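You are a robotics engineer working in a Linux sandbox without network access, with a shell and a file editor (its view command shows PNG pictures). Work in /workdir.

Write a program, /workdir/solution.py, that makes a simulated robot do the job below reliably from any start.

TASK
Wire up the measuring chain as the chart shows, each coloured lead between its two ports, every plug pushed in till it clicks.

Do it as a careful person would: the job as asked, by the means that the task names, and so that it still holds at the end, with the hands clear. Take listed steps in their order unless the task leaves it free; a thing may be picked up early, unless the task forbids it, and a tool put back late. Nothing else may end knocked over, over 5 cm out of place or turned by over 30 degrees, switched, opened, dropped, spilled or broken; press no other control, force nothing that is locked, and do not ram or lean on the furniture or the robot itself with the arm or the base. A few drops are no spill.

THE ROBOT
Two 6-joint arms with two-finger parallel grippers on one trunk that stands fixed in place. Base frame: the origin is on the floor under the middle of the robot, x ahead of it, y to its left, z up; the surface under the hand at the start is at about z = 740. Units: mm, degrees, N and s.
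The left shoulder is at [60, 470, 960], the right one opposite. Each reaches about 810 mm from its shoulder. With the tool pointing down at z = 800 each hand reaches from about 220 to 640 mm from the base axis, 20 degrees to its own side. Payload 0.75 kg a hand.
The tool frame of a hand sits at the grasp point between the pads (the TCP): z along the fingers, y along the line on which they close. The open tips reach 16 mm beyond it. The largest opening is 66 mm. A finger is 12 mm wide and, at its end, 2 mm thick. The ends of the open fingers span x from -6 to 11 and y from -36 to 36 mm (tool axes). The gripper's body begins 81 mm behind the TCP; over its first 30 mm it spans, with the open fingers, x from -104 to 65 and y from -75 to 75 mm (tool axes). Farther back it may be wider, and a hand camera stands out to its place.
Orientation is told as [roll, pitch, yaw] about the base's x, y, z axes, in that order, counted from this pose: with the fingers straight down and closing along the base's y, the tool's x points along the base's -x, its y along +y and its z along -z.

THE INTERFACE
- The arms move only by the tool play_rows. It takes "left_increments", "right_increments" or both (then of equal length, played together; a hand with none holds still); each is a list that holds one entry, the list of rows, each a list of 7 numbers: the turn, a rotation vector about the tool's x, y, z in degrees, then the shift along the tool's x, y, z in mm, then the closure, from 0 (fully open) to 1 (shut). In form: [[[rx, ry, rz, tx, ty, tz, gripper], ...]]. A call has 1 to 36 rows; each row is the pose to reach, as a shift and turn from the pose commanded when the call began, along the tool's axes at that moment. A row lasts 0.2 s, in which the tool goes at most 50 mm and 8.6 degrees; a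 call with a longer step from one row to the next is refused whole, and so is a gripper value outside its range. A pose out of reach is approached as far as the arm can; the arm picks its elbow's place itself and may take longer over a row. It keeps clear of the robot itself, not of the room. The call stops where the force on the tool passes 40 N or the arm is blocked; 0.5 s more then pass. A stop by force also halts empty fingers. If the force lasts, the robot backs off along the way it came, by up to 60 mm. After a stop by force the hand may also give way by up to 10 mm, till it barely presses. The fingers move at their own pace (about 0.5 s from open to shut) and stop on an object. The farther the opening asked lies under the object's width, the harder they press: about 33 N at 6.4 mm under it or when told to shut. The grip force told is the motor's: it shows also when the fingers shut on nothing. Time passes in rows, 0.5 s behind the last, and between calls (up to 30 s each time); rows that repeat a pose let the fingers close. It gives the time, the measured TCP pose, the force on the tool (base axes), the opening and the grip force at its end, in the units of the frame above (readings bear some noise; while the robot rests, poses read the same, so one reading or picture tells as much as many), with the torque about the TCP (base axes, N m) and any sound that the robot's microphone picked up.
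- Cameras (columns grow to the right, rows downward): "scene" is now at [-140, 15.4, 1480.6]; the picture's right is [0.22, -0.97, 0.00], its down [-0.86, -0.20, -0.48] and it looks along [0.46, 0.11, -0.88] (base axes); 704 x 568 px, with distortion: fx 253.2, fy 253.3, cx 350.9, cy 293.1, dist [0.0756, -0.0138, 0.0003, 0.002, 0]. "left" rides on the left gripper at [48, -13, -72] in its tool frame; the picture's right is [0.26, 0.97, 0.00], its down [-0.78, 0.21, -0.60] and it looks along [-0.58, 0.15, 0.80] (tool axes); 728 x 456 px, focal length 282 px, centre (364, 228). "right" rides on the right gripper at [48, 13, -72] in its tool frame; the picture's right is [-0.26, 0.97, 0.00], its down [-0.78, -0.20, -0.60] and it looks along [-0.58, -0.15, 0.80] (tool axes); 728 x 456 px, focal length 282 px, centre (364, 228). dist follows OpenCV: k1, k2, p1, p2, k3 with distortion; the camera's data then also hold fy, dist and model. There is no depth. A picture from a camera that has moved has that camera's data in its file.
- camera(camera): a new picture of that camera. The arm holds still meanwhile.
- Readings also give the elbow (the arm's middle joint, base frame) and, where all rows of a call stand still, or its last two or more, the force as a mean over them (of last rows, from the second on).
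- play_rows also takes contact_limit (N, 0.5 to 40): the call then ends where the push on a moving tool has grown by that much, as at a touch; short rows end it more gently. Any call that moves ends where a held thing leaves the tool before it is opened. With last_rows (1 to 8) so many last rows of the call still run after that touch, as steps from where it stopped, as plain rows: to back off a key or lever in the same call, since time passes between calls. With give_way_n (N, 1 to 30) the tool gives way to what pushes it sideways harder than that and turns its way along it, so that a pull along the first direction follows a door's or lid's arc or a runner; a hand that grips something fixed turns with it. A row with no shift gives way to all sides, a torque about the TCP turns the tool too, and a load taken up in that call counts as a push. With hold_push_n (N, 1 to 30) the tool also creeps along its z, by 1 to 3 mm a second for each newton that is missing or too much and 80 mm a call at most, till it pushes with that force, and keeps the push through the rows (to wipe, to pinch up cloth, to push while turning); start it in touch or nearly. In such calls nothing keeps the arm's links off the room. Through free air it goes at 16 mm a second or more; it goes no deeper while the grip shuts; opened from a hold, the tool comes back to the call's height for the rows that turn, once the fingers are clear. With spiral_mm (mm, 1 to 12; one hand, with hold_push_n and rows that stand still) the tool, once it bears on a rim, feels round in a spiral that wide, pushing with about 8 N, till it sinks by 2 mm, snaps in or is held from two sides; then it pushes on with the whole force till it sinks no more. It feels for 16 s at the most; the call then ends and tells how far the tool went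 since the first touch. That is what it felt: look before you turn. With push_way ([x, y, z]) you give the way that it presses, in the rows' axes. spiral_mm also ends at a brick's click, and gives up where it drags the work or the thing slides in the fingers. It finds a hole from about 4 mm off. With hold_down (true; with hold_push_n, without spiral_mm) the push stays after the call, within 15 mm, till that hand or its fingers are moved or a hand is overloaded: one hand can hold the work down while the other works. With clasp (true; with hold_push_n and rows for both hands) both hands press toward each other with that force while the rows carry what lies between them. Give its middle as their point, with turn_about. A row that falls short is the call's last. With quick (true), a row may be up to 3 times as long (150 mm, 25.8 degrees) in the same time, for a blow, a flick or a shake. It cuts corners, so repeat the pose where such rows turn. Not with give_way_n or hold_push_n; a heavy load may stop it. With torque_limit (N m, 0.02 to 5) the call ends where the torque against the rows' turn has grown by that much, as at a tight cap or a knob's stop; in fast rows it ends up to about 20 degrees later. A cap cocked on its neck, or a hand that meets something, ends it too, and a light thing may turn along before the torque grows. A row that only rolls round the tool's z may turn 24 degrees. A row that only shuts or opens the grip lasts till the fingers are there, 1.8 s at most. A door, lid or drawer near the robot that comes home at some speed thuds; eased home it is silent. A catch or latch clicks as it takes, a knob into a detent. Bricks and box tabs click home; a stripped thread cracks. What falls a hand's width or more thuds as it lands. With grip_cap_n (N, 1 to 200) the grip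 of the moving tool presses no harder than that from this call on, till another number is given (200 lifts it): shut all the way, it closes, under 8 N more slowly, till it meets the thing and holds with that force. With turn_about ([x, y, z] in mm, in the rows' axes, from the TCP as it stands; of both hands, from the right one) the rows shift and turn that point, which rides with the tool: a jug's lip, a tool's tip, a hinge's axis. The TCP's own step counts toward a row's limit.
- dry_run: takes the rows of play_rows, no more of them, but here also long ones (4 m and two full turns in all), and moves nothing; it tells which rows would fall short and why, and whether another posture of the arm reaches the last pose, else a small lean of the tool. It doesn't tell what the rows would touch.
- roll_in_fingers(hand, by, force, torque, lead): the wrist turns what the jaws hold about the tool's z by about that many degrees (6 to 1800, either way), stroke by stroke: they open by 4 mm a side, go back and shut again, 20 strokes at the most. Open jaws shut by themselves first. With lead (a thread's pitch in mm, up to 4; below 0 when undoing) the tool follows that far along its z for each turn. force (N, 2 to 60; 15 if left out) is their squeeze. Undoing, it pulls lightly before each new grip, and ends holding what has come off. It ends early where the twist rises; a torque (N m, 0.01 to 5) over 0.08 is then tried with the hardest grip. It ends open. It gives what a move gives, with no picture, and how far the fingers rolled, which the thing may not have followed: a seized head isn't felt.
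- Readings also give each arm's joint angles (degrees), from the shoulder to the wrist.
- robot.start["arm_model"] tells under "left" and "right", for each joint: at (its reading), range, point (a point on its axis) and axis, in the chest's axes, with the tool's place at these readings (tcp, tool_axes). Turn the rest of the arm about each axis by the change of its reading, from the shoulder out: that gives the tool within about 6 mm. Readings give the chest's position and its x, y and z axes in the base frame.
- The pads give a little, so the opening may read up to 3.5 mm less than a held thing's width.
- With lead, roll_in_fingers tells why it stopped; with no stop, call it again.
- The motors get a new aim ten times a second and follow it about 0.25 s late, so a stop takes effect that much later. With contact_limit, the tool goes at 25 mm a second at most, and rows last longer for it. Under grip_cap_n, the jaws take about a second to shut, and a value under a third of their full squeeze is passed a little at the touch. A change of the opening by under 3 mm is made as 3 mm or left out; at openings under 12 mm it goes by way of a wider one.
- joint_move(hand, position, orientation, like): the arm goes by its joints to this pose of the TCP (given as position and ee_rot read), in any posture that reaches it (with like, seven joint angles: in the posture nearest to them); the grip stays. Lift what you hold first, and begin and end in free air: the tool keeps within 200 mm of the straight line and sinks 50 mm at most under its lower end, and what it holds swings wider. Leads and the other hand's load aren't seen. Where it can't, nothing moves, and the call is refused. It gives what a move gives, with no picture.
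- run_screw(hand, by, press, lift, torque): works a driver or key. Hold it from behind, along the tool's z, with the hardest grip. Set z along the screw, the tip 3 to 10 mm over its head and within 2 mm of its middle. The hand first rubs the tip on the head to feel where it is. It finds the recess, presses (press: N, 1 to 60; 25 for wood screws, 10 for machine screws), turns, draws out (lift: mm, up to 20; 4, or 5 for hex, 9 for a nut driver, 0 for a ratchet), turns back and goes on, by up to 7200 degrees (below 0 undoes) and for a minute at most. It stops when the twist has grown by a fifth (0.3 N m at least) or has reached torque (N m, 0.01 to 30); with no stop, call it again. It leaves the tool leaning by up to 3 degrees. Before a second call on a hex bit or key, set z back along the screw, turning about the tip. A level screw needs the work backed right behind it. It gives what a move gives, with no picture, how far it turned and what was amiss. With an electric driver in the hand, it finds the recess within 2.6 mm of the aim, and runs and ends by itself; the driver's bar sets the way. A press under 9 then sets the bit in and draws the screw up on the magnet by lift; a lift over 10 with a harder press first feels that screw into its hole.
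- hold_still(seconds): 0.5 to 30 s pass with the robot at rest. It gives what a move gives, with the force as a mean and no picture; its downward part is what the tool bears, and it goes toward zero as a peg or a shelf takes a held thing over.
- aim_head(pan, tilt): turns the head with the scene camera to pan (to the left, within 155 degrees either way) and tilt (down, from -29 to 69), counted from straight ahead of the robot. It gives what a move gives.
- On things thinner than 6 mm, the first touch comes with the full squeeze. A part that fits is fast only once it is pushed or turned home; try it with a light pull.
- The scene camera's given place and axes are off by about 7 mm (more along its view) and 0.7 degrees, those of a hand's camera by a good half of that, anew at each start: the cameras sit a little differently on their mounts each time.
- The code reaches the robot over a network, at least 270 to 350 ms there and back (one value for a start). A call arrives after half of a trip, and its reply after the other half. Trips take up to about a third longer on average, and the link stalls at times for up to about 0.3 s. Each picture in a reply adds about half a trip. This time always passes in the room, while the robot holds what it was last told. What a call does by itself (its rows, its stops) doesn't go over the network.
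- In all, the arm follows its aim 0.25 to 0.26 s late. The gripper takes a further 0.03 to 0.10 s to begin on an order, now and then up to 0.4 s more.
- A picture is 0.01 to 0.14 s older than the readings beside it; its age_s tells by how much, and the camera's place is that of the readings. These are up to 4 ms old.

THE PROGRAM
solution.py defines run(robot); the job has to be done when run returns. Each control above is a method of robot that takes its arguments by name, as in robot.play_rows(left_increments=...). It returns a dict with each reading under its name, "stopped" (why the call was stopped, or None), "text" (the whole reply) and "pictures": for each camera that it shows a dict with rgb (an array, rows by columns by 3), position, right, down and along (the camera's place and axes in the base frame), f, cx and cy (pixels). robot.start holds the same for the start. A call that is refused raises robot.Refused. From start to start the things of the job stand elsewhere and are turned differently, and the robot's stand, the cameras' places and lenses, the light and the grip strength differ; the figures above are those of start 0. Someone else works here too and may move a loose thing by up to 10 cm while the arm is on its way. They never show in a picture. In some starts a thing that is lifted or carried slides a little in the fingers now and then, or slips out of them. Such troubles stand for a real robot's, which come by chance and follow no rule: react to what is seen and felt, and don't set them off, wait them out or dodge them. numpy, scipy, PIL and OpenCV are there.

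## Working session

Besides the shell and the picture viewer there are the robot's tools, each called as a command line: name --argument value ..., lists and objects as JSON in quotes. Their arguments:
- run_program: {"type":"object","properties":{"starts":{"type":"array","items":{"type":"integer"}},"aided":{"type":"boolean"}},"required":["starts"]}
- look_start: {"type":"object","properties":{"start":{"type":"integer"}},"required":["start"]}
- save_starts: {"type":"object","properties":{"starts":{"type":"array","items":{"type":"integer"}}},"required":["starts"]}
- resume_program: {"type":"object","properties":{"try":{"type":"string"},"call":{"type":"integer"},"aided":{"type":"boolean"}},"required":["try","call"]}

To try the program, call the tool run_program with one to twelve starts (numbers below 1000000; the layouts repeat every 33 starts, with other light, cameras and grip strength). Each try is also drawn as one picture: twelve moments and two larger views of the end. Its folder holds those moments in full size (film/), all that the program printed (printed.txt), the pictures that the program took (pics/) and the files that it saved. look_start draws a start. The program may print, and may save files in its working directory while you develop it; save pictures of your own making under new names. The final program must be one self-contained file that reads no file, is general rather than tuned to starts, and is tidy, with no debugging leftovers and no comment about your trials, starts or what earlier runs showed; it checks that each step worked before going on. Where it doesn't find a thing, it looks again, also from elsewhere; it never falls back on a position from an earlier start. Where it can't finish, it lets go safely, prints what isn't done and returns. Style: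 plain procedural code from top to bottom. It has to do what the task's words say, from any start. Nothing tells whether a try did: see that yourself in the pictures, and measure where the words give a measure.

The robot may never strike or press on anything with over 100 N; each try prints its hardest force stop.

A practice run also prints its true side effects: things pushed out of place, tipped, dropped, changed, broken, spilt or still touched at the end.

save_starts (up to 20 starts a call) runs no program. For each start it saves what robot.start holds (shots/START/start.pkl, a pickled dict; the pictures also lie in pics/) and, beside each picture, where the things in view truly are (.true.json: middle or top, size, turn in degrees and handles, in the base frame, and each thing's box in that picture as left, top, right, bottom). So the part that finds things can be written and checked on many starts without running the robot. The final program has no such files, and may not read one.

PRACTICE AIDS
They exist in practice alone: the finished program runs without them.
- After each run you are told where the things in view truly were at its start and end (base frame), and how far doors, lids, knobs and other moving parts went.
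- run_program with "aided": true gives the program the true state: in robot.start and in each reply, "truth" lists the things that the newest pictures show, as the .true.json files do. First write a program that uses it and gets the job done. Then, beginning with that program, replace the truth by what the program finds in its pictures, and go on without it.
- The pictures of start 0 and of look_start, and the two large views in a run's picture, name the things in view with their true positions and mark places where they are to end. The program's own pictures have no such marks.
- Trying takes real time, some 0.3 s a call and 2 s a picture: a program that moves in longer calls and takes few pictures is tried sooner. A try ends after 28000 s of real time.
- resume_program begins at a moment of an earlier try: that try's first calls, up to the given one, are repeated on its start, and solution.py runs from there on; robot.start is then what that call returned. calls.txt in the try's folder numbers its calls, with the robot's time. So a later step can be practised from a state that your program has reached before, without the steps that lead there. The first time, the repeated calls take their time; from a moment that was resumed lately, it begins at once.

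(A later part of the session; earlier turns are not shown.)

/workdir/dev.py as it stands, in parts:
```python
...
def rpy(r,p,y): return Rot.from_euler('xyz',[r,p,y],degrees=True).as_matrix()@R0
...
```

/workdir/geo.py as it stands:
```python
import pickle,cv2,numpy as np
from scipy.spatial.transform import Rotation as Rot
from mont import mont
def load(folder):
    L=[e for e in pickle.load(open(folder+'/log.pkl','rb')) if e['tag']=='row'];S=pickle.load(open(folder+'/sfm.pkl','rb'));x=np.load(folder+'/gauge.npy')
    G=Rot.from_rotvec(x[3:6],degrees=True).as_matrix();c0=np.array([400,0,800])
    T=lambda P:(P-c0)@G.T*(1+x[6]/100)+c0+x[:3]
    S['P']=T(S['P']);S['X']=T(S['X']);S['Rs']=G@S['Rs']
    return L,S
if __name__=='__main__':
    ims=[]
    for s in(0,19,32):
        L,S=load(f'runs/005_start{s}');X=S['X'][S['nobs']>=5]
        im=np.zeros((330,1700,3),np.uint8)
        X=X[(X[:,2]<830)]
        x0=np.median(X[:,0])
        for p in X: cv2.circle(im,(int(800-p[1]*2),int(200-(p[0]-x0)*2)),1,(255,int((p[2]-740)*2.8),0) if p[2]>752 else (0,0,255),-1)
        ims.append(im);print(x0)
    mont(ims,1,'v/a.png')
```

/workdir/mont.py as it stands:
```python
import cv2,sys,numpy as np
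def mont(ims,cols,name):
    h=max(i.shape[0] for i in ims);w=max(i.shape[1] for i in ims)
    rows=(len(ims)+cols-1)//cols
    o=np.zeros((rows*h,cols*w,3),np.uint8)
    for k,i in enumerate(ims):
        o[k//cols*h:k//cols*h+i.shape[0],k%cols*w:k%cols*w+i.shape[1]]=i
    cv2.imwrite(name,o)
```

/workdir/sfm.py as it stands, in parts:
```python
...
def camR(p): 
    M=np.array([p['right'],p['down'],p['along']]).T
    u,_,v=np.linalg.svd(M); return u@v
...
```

View /workdir/v/a.png

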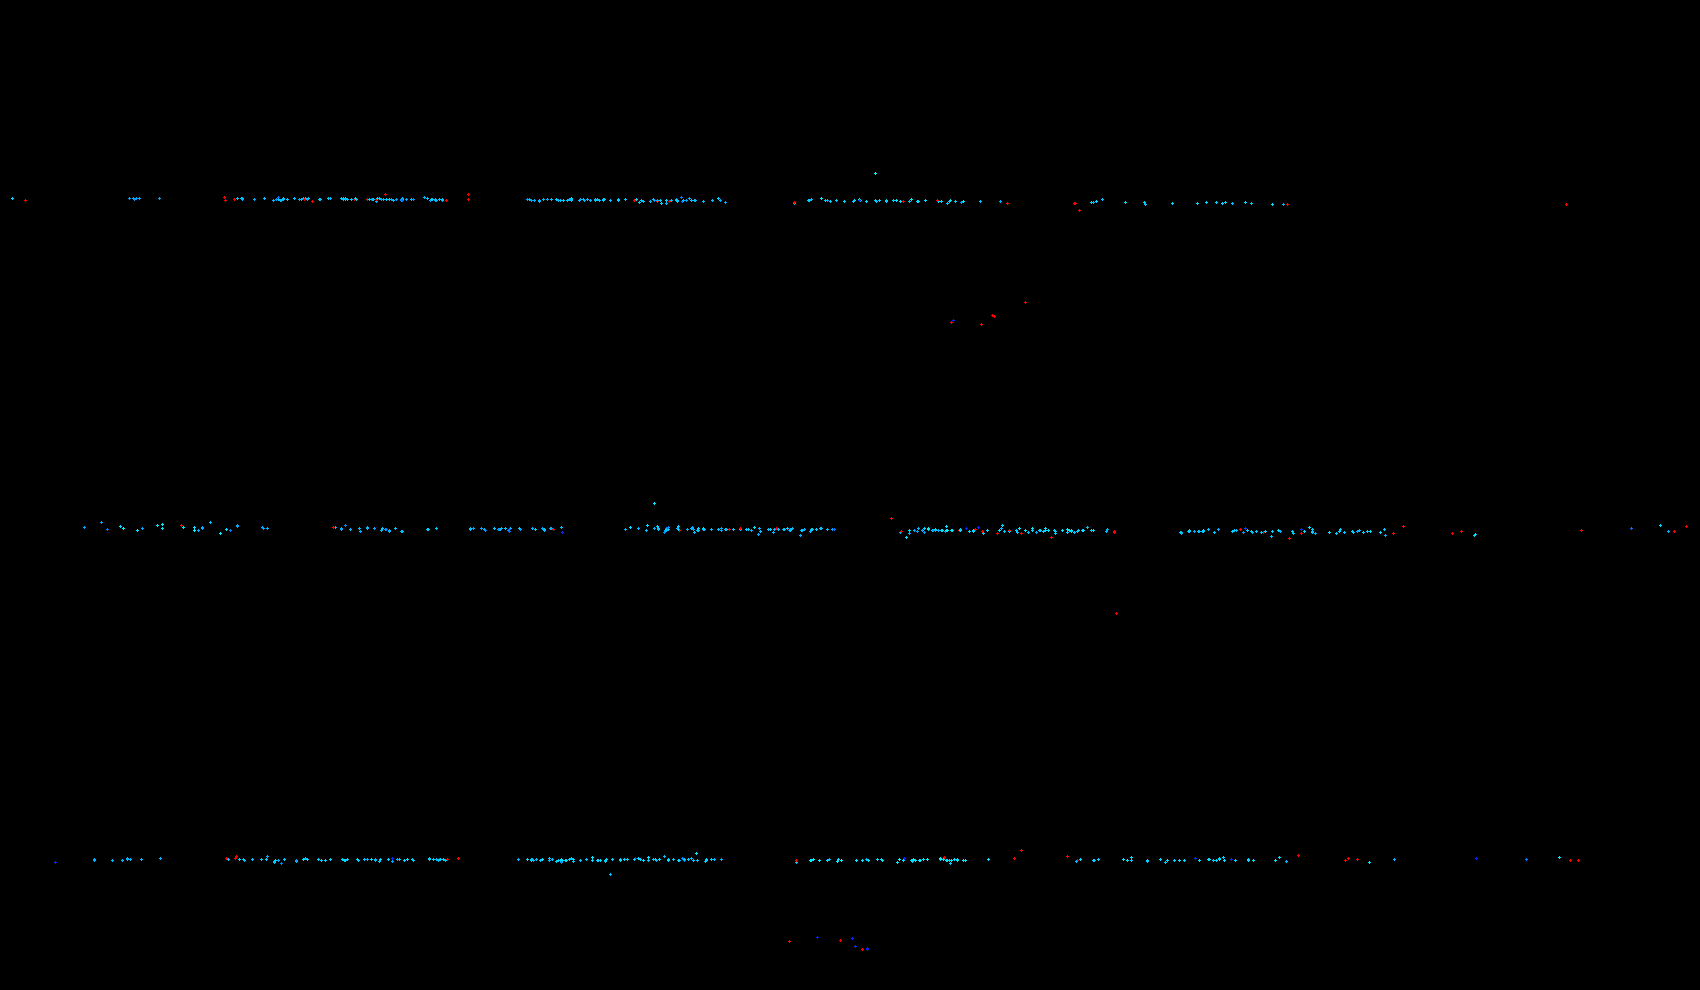

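```bash
cd /workdir; cat > geo2.py <<'E'
from geo import *
ims=[]
for s in(0,19,32):
    L,S=load(f'runs/005_start{s}');X=S['X'][S['nobs']>=5];X=X[X[:,2]<880]
    k=np.abs(X[:,0]-np.median(X[:,0]))<4
    for _ in range(4):
        A=np.c_[np.ones(len(X)),X[:,1],X[:,2]-780];c=np.linalg.lstsq(A[k],X[k,0],rcond=None)[0];k=np.abs(A@c-X[:,0])<1
    print(s,c[0],np.degrees(c[1:]))
    ppm=2.4
    y,z=np.meshgrid(450-np.arange(int(920*ppm))/ppm,900-np.arange(int(170*ppm))/ppm)
    W=np.dstack([c[0]+c[1]*y+c[2]*(z-780),y,z]);st=[]
    for i,e in enumerate(L):
        if S['cnt'][i]<60: continue
        q=(W-S['P'][i])@S['Rs'][i];zz=np.maximum(q[...,2],1)
        u=(q[...,0]/zz*282.4+363.5).astype(np.float32);v=(q[...,1]/zz*282.4+227.5).astype(np.float32)
        w=cv2.remap(e['pic']['rgb'],u,v,cv2.INTER_CUBIC);m=cv2.remap(S['masks'][e['cam']],u,v,cv2.INTER_NEAREST)>0
        dist=np.linalg.norm(q,axis=2)
        st.append((w,(m*(100/dist)**6).astype(np.float32)))
    o=sum(w*m[...,None] for w,m in st)/(sum(m for w,m in st)[...,None]+1e-12)
    o=np.clip(o*1.3,0,255).astype(np.uint8)[...,::-1].copy();cv2.imwrite(f'v/ortho{s}.png',o)
    for yy in range(450,-470,-50): cv2.putText(o,str(yy),(int((450-yy)*ppm),14),0,.45,(0,255,255));cv2.line(o,(int((450-yy)*ppm),0),(int((450-yy)*ppm),25),(0,255,255))
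    ims.append(o)
mont(ims,1,'v/a.png')
E
python3 geo2.py
```

```text
0 440.56706454034924 [0.22821127 0.31005582]
19 540.3975780912484 [0.1788495  0.04631195]
32 448.60078092573923 [ 0.02067262 -0.3055375 ]
```

View /workdir/v/a.png

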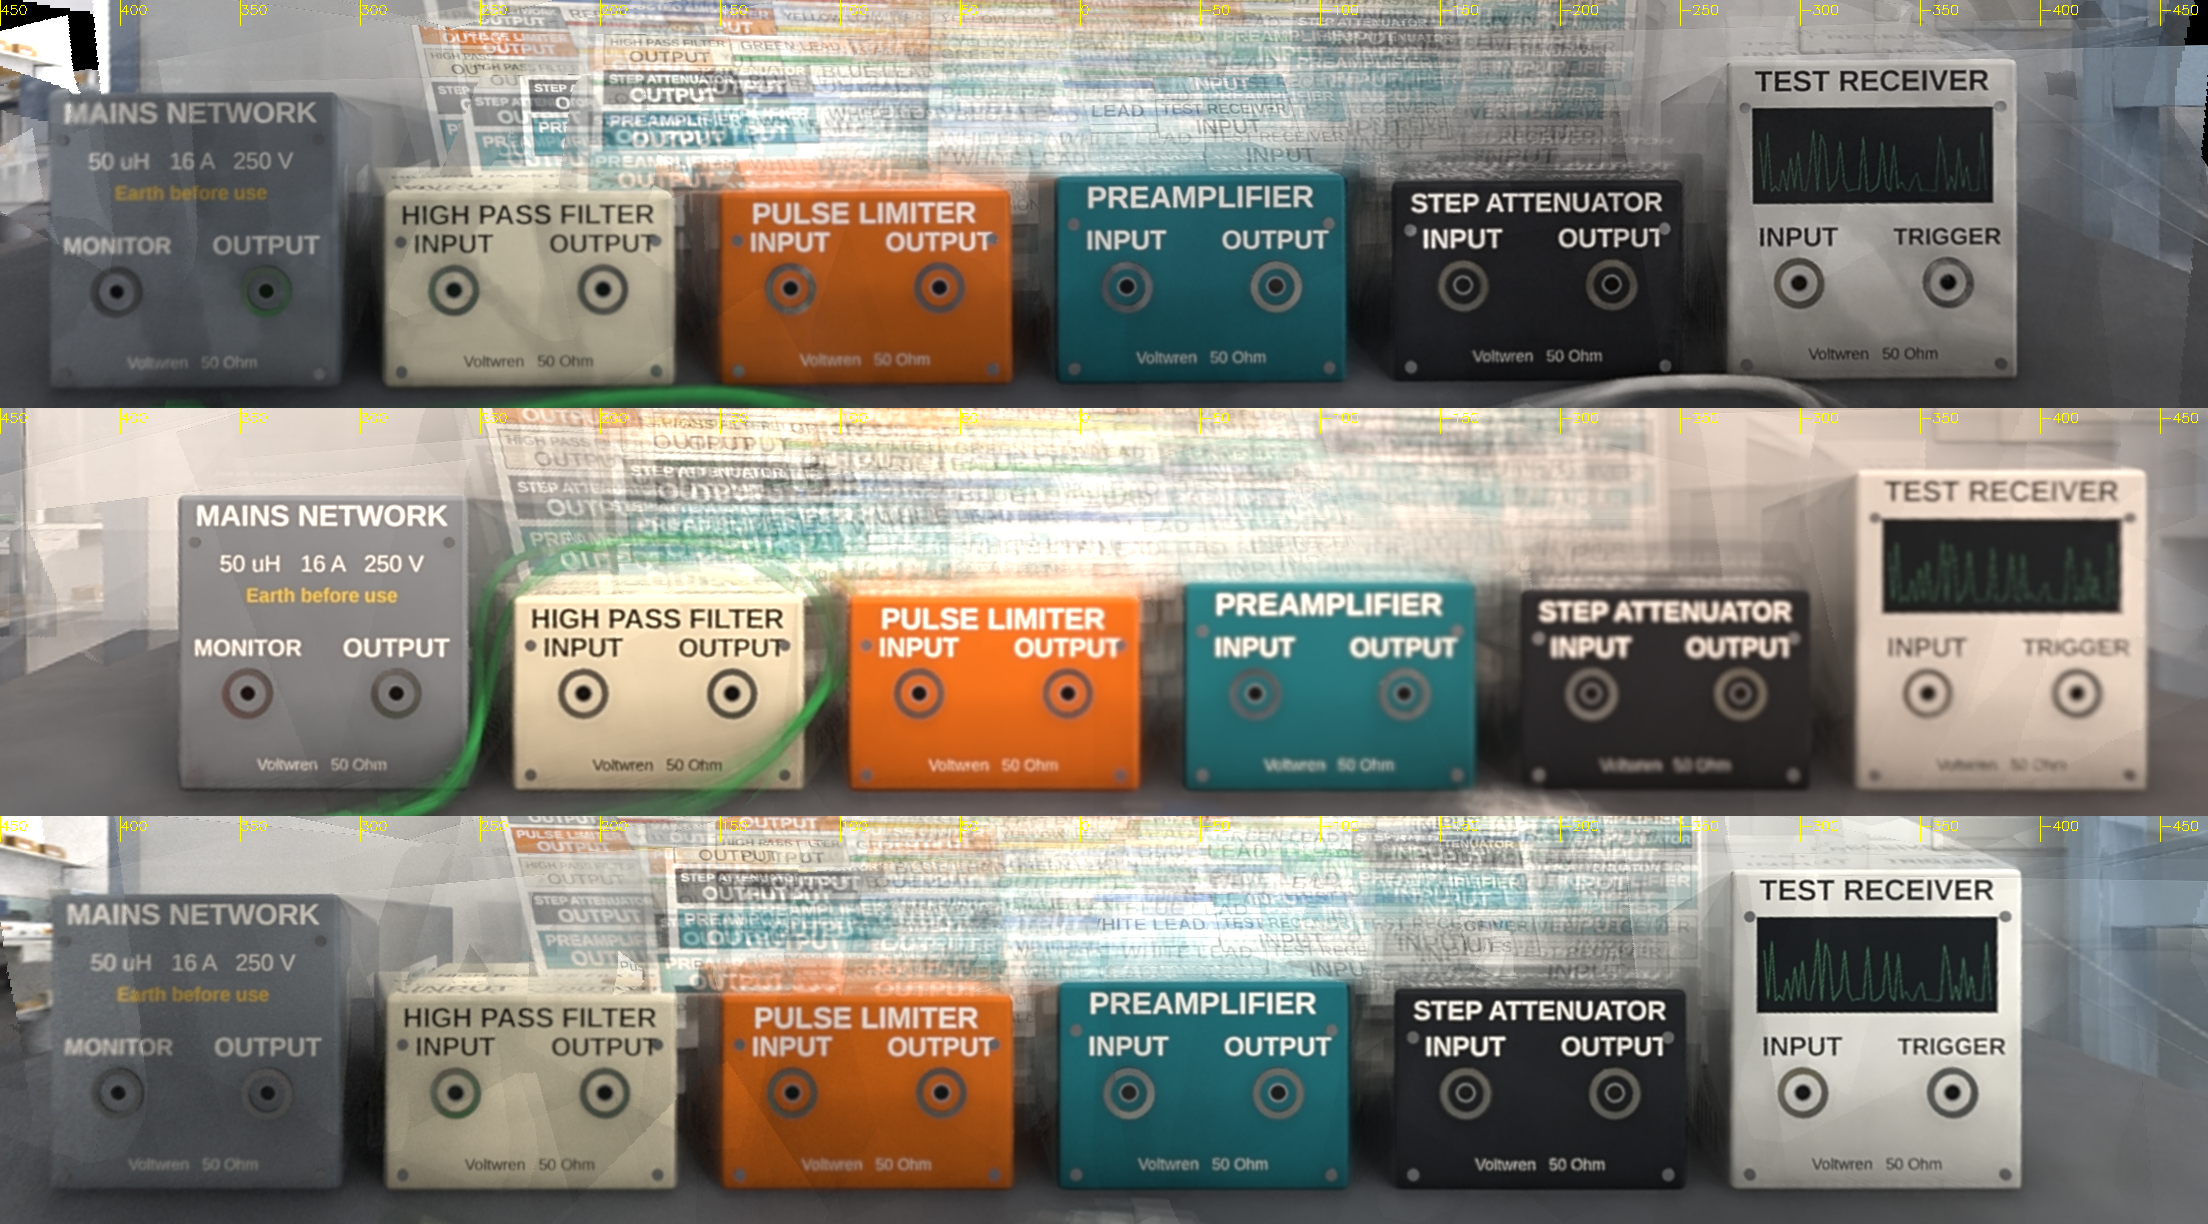

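```bash
cd /workdir; cat > geo3.py <<'E'
from geo import *
ims=[]
for s,names in((0,['white','green']),(32,['white','green'])):
    L,S=load(f'runs/005_start{s}')
    T={(t['name'],tuple(t['centre'])):t for e in L for t in e['truth'] if 'plug' in t['name'] and t['name'].split()[0] in names}
    c=[]
    for k,t in T.items():
        C=np.array(t['centre'])+[0,0,.5]
        for i,e in enumerate(L):
            q=(C-S['P'][i])@S['Rs'][i];uv=q[:2]/q[2]*282.4+[363.5,227.5]
            if q[2]>0 and 90<uv[0]<640 and 15<uv[1]<150 and S['cnt'][i]>60 and abs(C[1]-S['P'][i][1])<45: c.append((np.linalg.norm(q),i,C,k))
    c.sort(key=lambda a:a[0])
    for dist,i,C,k in c[:3]:
        n=C-S['P'][i];n[1]=0;n/=np.linalg.norm(n);a=np.array([0,-1.,0]);b=np.cross(n,a)
        ppm=9;u,v=np.meshgrid((np.arange(720)-360)/ppm,(np.arange(300)-150)/ppm)
        q=(C+u[...,None]*a+v[...,None]*b-S['P'][i])@S['Rs'][i]
        w=cv2.remap(L[i]['pic']['rgb'],(q[...,0]/q[...,2]*282.4+363.5).astype(np.float32),(q[...,1]/q[...,2]*282.4+227.5).astype(np.float32),cv2.INTER_CUBIC)[...,::-1].copy()
        for x in range(-35,40,5): cv2.line(w,(360+x*ppm,0),(360+x*ppm,15 if x else 40),(0,255,255))
        for x in range(-15,20,5): cv2.line(w,(0,150+x*ppm),(15 if x else 40,150+x*ppm),(0,255,255))
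        cv2.putText(w,f'{k} {dist:.0f}',(30,290),0,.5,(0,255,255));ims.append(w)
mont(ims,2,'v/a.png')
E
python3 geo3.py
```

```text
(no output)
```

View /workdir/v/a.png

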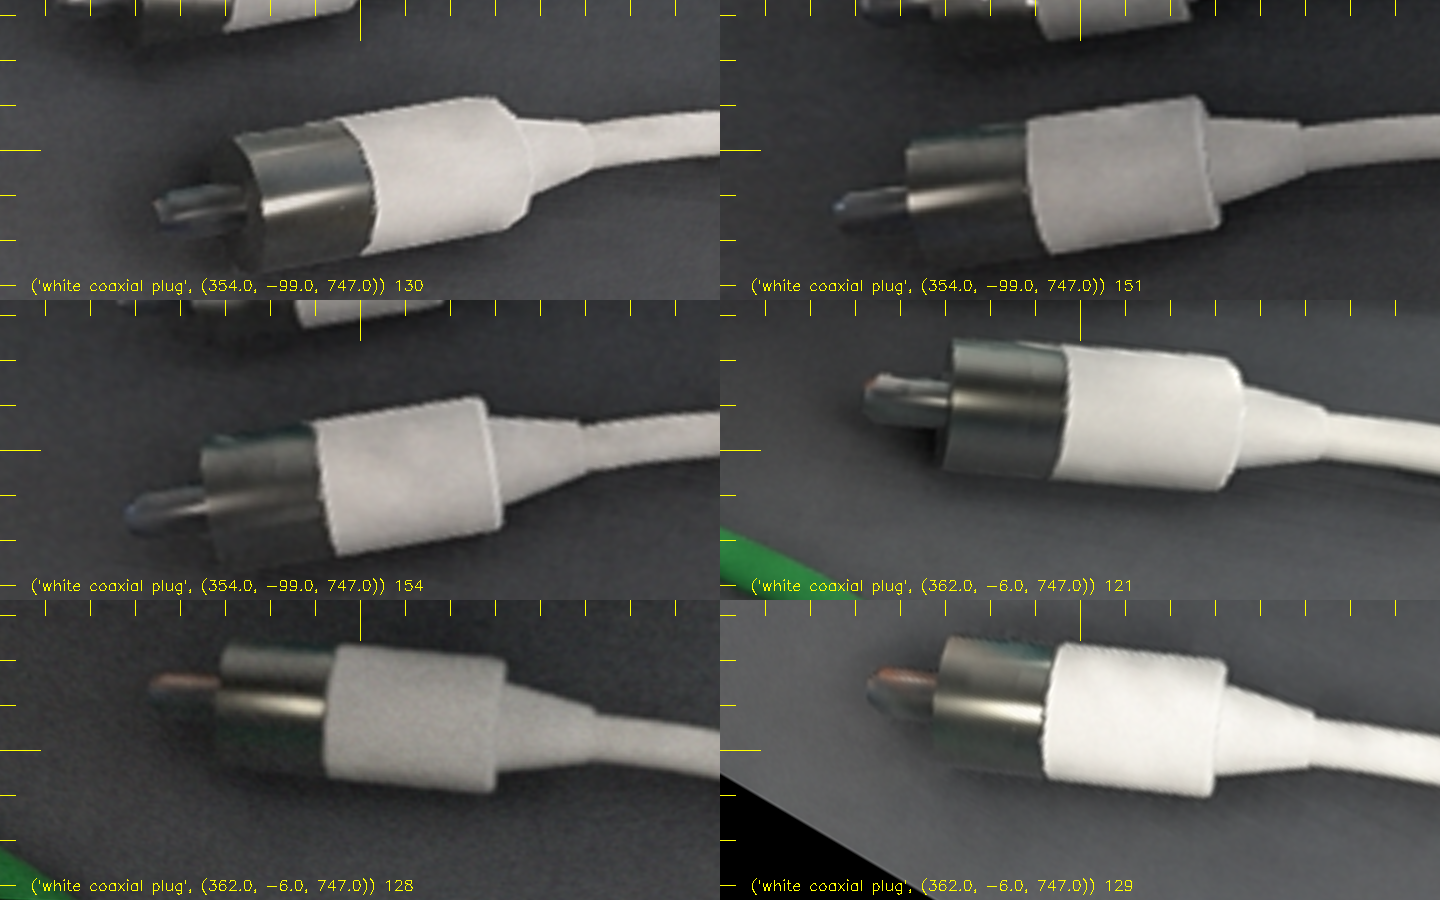

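```bash
cd /workdir; cat > kin.py <<'E'
import numpy as np
from scipy.spatial.transform import Rotation as Rot
UPPER,FORE,HAND=305.94,300.,200.
SH={'left':np.array([60.,470,960]),'right':np.array([60.,-470,960])}
def rot(i,a):
    c,s=np.cos(np.radians(a)),np.sin(np.radians(a));j,k=(i+1)%3,(i+2)%3
    R=np.eye(3);R[j,j]=R[k,k]=c;R[k,j]=s;R[j,k]=-s;return R
def fk(h,q):
    A=rot(2,q[0]);U=A@rot(1,q[1]);F=U@rot(1,q[2]);R=F@rot(2,q[3])@rot(1,q[4])@rot(2,q[5])
    return SH[h]+UPPER*U[:,2]+FORE*F[:,2]+HAND*R[:,2],R
def ik(h,p,R):
    w=p-HAND*R[:,2]-SH[h];d=np.linalg.norm(w)
    q0=np.degrees(np.arctan2(w[1],w[0]))
    q2=np.degrees(np.arccos(np.clip((d*d-UPPER**2-FORE**2)/(2*UPPER*FORE),-1,1)))
    q1=np.degrees(np.arctan2(np.hypot(w[0],w[1]),w[2])-np.arctan2(FORE*np.sin(np.radians(q2)),UPPER+FORE*np.cos(np.radians(q2))))
    W=(rot(2,q0)@rot(1,q1+q2)).T@R
    return np.array([q0,q1,q2,*np.degrees([np.arctan2(W[1,2],W[0,2]),np.arccos(W[2,2]),np.arctan2(W[2,1],-W[2,0])])])
E
python3 -c "
from kin import *
from dev import rpy
import pickle
np.set_printoptions(suppress=True,linewidth=170,precision=2)
for s in (0,19,32):
  L=[e for e in pickle.load(open(f'runs/005_start{s}/log.pkl','rb')) if e['tag']=='row']
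  for h in ('left','right'):
    Q=[];C=[];J=[];E=[]
    for e in L:
        if e['cam']!=h: continue
        r=e['read'];q=ik(h,np.array(r[h+'_position']),rpy(*r[h+'_ee_rot']));Q.append(q);C.append(ik(h,*e['cmd'][h]));J.append(np.array(r[h+'_joint angles'])[[0,1,3,4,5,6]])
        E.append(SH[h]+UPPER*(rot(2,q[0])@rot(1,q[1]))[:,2]-r[h+'_elbow'])
    Q,C,J=map(np.array,(Q,C,J))
    if s==0: print(Q[0],J[0],Q[15],J[15],np.abs(E).max(0),sep='\n')
    sg=np.sign(np.diff(C,axis=0));lag=(C-Q)[1:]
    big=np.abs(np.diff(C,axis=0))>2
    for sn in(1,-1): print(s,h,sn,np.array([lag[(sg[:,j]==sn)&big[:,j],j].mean() for j in range(6)]),np.array([lag[(sg[:,j]==sn)&big[:,j],j].std() for j in range(6)]))
"
```

```text
[-40.89   2.02 129.76  32.62  36.38 -64.07]
[ 40.9  -9.1 141.  -32.6  36.4  64.1]
[-53.81  38.58  93.71  19.7   34.94 -54.88]
[ 53.8  27.4 104.9 -19.6  34.9  54.7]
[0.74 0.81 0.61]
0 left 1 [ 0.28  0.39  0.45  0.19 -0.02 -0.16] [0.14 0.18 0.21 0.48 0.22 0.88]
0 left -1 [-0.23 -0.68 -0.36  0.27 -0.06 -0.18] [0.1  0.39 0.09 0.98 0.3  0.36]
[ 53.2    4.34 131.47 -55.49  48.38 106.16]
[ 53.1  -6.9 142.7 -55.4  48.3 106. ]
[ 57.88  31.62 113.44 -88.28  12.77 118.92]
[ 57.9  20.5 124.6 -87.9  12.8 118.6]
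[0.69 0.72 0.75]
0 right 1 [0.35 0.5  0.5  0.18 0.02 0.23] [0.07 0.22 0.2  0.25 0.26 0.61]
0 right -1 [-0.19 -0.66 -0.25  0.05 -0.14 -0.22] [0.11 0.42 0.24 0.56 0.36 0.28]
19 left 1 [0.31 0.5  0.42 0.03 0.08 0.19] [0.17 0.13 0.31 0.61 0.2  0.84]
19 left -1 [-0.27 -0.7  -0.37  0.02  0.02  0.02] [0.07 0.29 0.16 1.1  0.33 0.7 ]
19 right 1 [ 0.25  0.51  0.5   0.34 -0.02  0.54] [0.12 0.14 0.14 0.52 0.25 0.51]
19 right -1 [-0.12 -0.65 -0.43 -0.18 -0.13 -0.29] [0.13 0.45 0.24 0.57 0.24 0.48]
32 left 1 [ 0.4   0.35  0.46  0.27 -0.05 -0.27] [0.19 0.19 0.28 0.77 0.24 0.6 ]
32 left -1 [-0.18 -0.76 -0.16  0.42 -0.15 -0.09] [0.14 0.4  0.22 0.71 0.4  0.84]
32 right 1 [ 0.27  0.4   0.61  0.29 -0.03  0.32] [0.06 0.28 0.2  0.56 0.26 0.43]
32 right -1 [-0.08 -0.65 -0.27  0.   -0.19 -0.34] [0.1  0.5  0.31 0.39 0.36 0.42]
```

```bash
cd /workdir; python3 -c "
from kin import *
from dev import rpy
from sfm import camR
import pickle
np.set_printoptions(suppress=True,linewidth=170,precision=3)
for s in (0,19,32):
  L=[e for e in pickle.load(open(f'runs/005_start{s}/log.pkl','rb')) if e['tag']=='row']
  st=pickle.load(open(f'shots/{s}/start.pkl','rb'))
  for h in ('left','right'):
    M=[]
    for e in [dict(cam=h,read=st,pic=st['pictures'][h])]+L:
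        if e['cam']!=h: continue
        r=e['read'];p,R=np.array(r[h+'_position']),rpy(*r[h+'_ee_rot'])
        M.append(np.r_[R.T@(e['pic']['position']-p),Rot.from_matrix(R.T@camR(e['pic'])).as_euler('ZYX',degrees=True)])
    M=np.array(M);print(s,h,M[0],M[1:].mean(0),M[1:].std(0))
"
```

```text
0 left [ 46.963 -11.206 -71.958  75.128  -0.009 -36.614] [ 47.595 -11.333 -71.494  75.119  -0.006 -36.657] [0.397 0.426 0.336 0.04  0.046 0.038]
0 right [ 48.57   12.525 -72.735 104.756  -0.011 -36.672] [ 48.377  12.468 -72.778 104.8     0.012 -36.655] [0.161 0.185 0.167 0.028 0.034 0.03 ]
19 left [ 49.731 -12.319 -71.824  75.29    0.013 -36.66 ] [ 49.841 -12.344 -72.793  75.293  -0.003 -36.646] [0.242 0.433 0.3   0.05  0.039 0.034]
19 right [ 48.043  12.649 -72.802 104.926   0.007 -36.595] [ 47.886  12.667 -72.491 104.967  -0.001 -36.652] [0.165 0.156 0.177 0.022 0.039 0.041]
32 left [ 46.931 -12.623 -72.144  75.275   0.079 -36.621] [ 47.378 -12.15  -71.559  75.242  -0.017 -36.587] [0.177 0.401 0.281 0.032 0.033 0.036]
32 right [ 48.645  12.936 -72.716 104.926  -0.019 -36.642] [ 48.417  12.708 -72.723 104.919  -0.029 -36.606] [0.13  0.156 0.124 0.03  0.036 0.027]
```

```bash
cd /workdir; cat > fitarm2.py <<'E'
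import pickle,sys,numpy as np
from scipy.optimize import least_squares
from kin import *
from dev import rpy
from sfm import camR
np.set_printoptions(suppress=True,linewidth=170,precision=2)
for s in (0,19,32):
    folder=f'runs/005_start{s}'
    L=[e for e in pickle.load(open(folder+'/log.pkl','rb')) if e['tag']=='row'];S=pickle.load(open(folder+'/sfm.pkl','rb'))
    st=pickle.load(open(f'shots/{s}/start.pkl','rb'));M={}
    for h in SH:
        p,R=np.array(st[h+'_position']),rpy(*st[h+'_ee_rot']);M[h]=(R.T@(st['pictures'][h]['position']-p),R.T@camR(st['pictures'][h]))
    for mode in('cam','read'):
        D=[]
        for i,e in enumerate(L):
            if S['cnt'][i]<150: continue
            h=e['cam'];r=e['read']
            if mode=='read': p,R=np.array(r[h+'_position']),rpy(*r[h+'_ee_rot'])
            else: R=camR(e['pic'])@M[h][1].T;p=e['pic']['position']-R@M[h][0]
            D.append((h,ik(h,p,R),S['P'][i],S['Rs'][i]))
        def res(x,show=False):
            o=[];G=Rot.from_rotvec(x[3:6],degrees=True).as_matrix()
            for h,q,P,Rs in D:
                y=x[7+12*(h=='left'):][:12];p,R=fk(h,q+y[:6])
                p=p+R@(M[h][0]+y[6:9]);R=R@Rot.from_rotvec(y[9:12],degrees=True).as_matrix()@M[h][1]
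                c0=np.array([400,0,800]);P=G@(P-c0)*(1+x[6]/100)+c0+x[:3];Rs=G@Rs
                o.append(np.r_[P-p,Rot.from_matrix(Rs@R.T).as_rotvec(degrees=True)])
            o=np.array(o)
            if show: return o
            return np.r_[(o/[.3,.3,.3,.06,.06,.06]).ravel(),x/np.r_[[30]*3,[3]*4,np.tile(np.r_[1,1,1,3,2,3,[3]*3,[.4]*3],2)]]
        x=least_squares(res,np.zeros(31),max_nfev=8).x
        print(s,mode,'rms',res(x,1).std(0),'gauge',x[:7])
        for l,h in enumerate(('right','left')): y=x[7+12*l:][:12];print('    off',y[:6],'cam',y[6:12],'true mount',M[h][0]+y[6:9])
E
python3 fitarm2.py
```

```text
0 cam rms [0.46 0.25 0.35 0.06 0.04 0.03] gauge [-3.22  1.15  7.65 -0.58 -1.45 -0.29 -0.32]
    off [ 0.78  0.18 -0.21 -2.62  1.44  0.43] cam [-2.47  3.5  -7.73  0.25  0.82 -0.05] true mount [ 46.1   16.03 -80.47]
    off [-1.64  0.24  0.08  4.43  0.91  2.34] cam [ 0.96  0.77 -2.23 -0.21 -0.13  0.03] true mount [ 47.92 -10.44 -74.19]
0 read rms [0.36 0.22 0.34 0.06 0.05 0.04] gauge [-3.72  0.72  7.04 -0.52 -1.45 -0.2  -0.31]
    off [ 0.85  0.11 -0.14 -2.63  1.41  0.47] cam [-2.24  2.7  -7.02  0.17  0.81 -0.04] true mount [ 46.33  15.23 -79.76]
    off [-1.54  0.3   0.08  4.4   0.9   2.35] cam [ 2.37 -0.7  -2.39 -0.23 -0.22  0.04] true mount [ 49.33 -11.91 -74.35]
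19 cam rms [0.4  0.32 0.22 0.03 0.04 0.04] gauge [ 3.66  0.91 -3.67 -0.16  1.65  0.67  2.61]
    off [-0.7  -0.39  0.58  1.57  1.36  0.45] cam [-1.53 -0.4  -0.22 -0.27  0.25  0.01] true mount [ 46.52  12.25 -73.03]
    off [ 1.42 -0.61  0.83 -5.22 -0.44 -2.59] cam [-2.8   3.33 -1.36 -0.04 -0.09 -0.09] true mount [ 46.93  -8.99 -73.18]
19 read rms [0.44 0.35 0.25 0.04 0.05 0.05] gauge [ 4.74  0.28 -3.61 -0.14  1.62  0.58  2.56]
    off [-0.86 -0.42  0.54  1.59  1.33  0.4 ] cam [-1.36 -0.46  0.38 -0.22  0.19  0.01] true mount [ 46.68  12.19 -72.42]
    off [ 1.34 -0.61  0.86 -5.18 -0.43 -2.61] cam [-4.21  2.84 -1.62  0.01 -0.09 -0.07] true mount [ 45.52  -9.48 -73.45]
32 cam rms [0.27 0.16 0.15 0.01 0.02 0.02] gauge [-1.51  5.03  7.33  0.56 -0.49  0.24 -1.76]
    off [ 0.67 -0.12 -0.66 -2.51  0.1   4.91] cam [0.72 0.16 2.01 0.48 0.1  0.09] true mount [ 49.37  13.1  -70.71]
    off [ 0.2  -0.53 -0.06 -0.7  -0.23 -0.5 ] cam [ 0.43  0.54 -4.59 -0.19  0.39 -0.02] true mount [ 47.36 -12.08 -76.73]
32 read rms [0.21 0.14 0.16 0.03 0.03 0.04] gauge [-2.    5.15  7.2   0.57 -0.49  0.33 -1.76]
    off [ 0.75 -0.12 -0.63 -2.5   0.09  4.89] cam [ 0.34 -0.3   2.12  0.46  0.11  0.09] true mount [ 48.98  12.63 -70.59]
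    off [ 0.31 -0.49 -0.07 -0.7  -0.21 -0.52] cam [ 1.93  0.51 -4.69 -0.06  0.39 -0.02] true mount [ 48.86 -12.11 -76.83]
```

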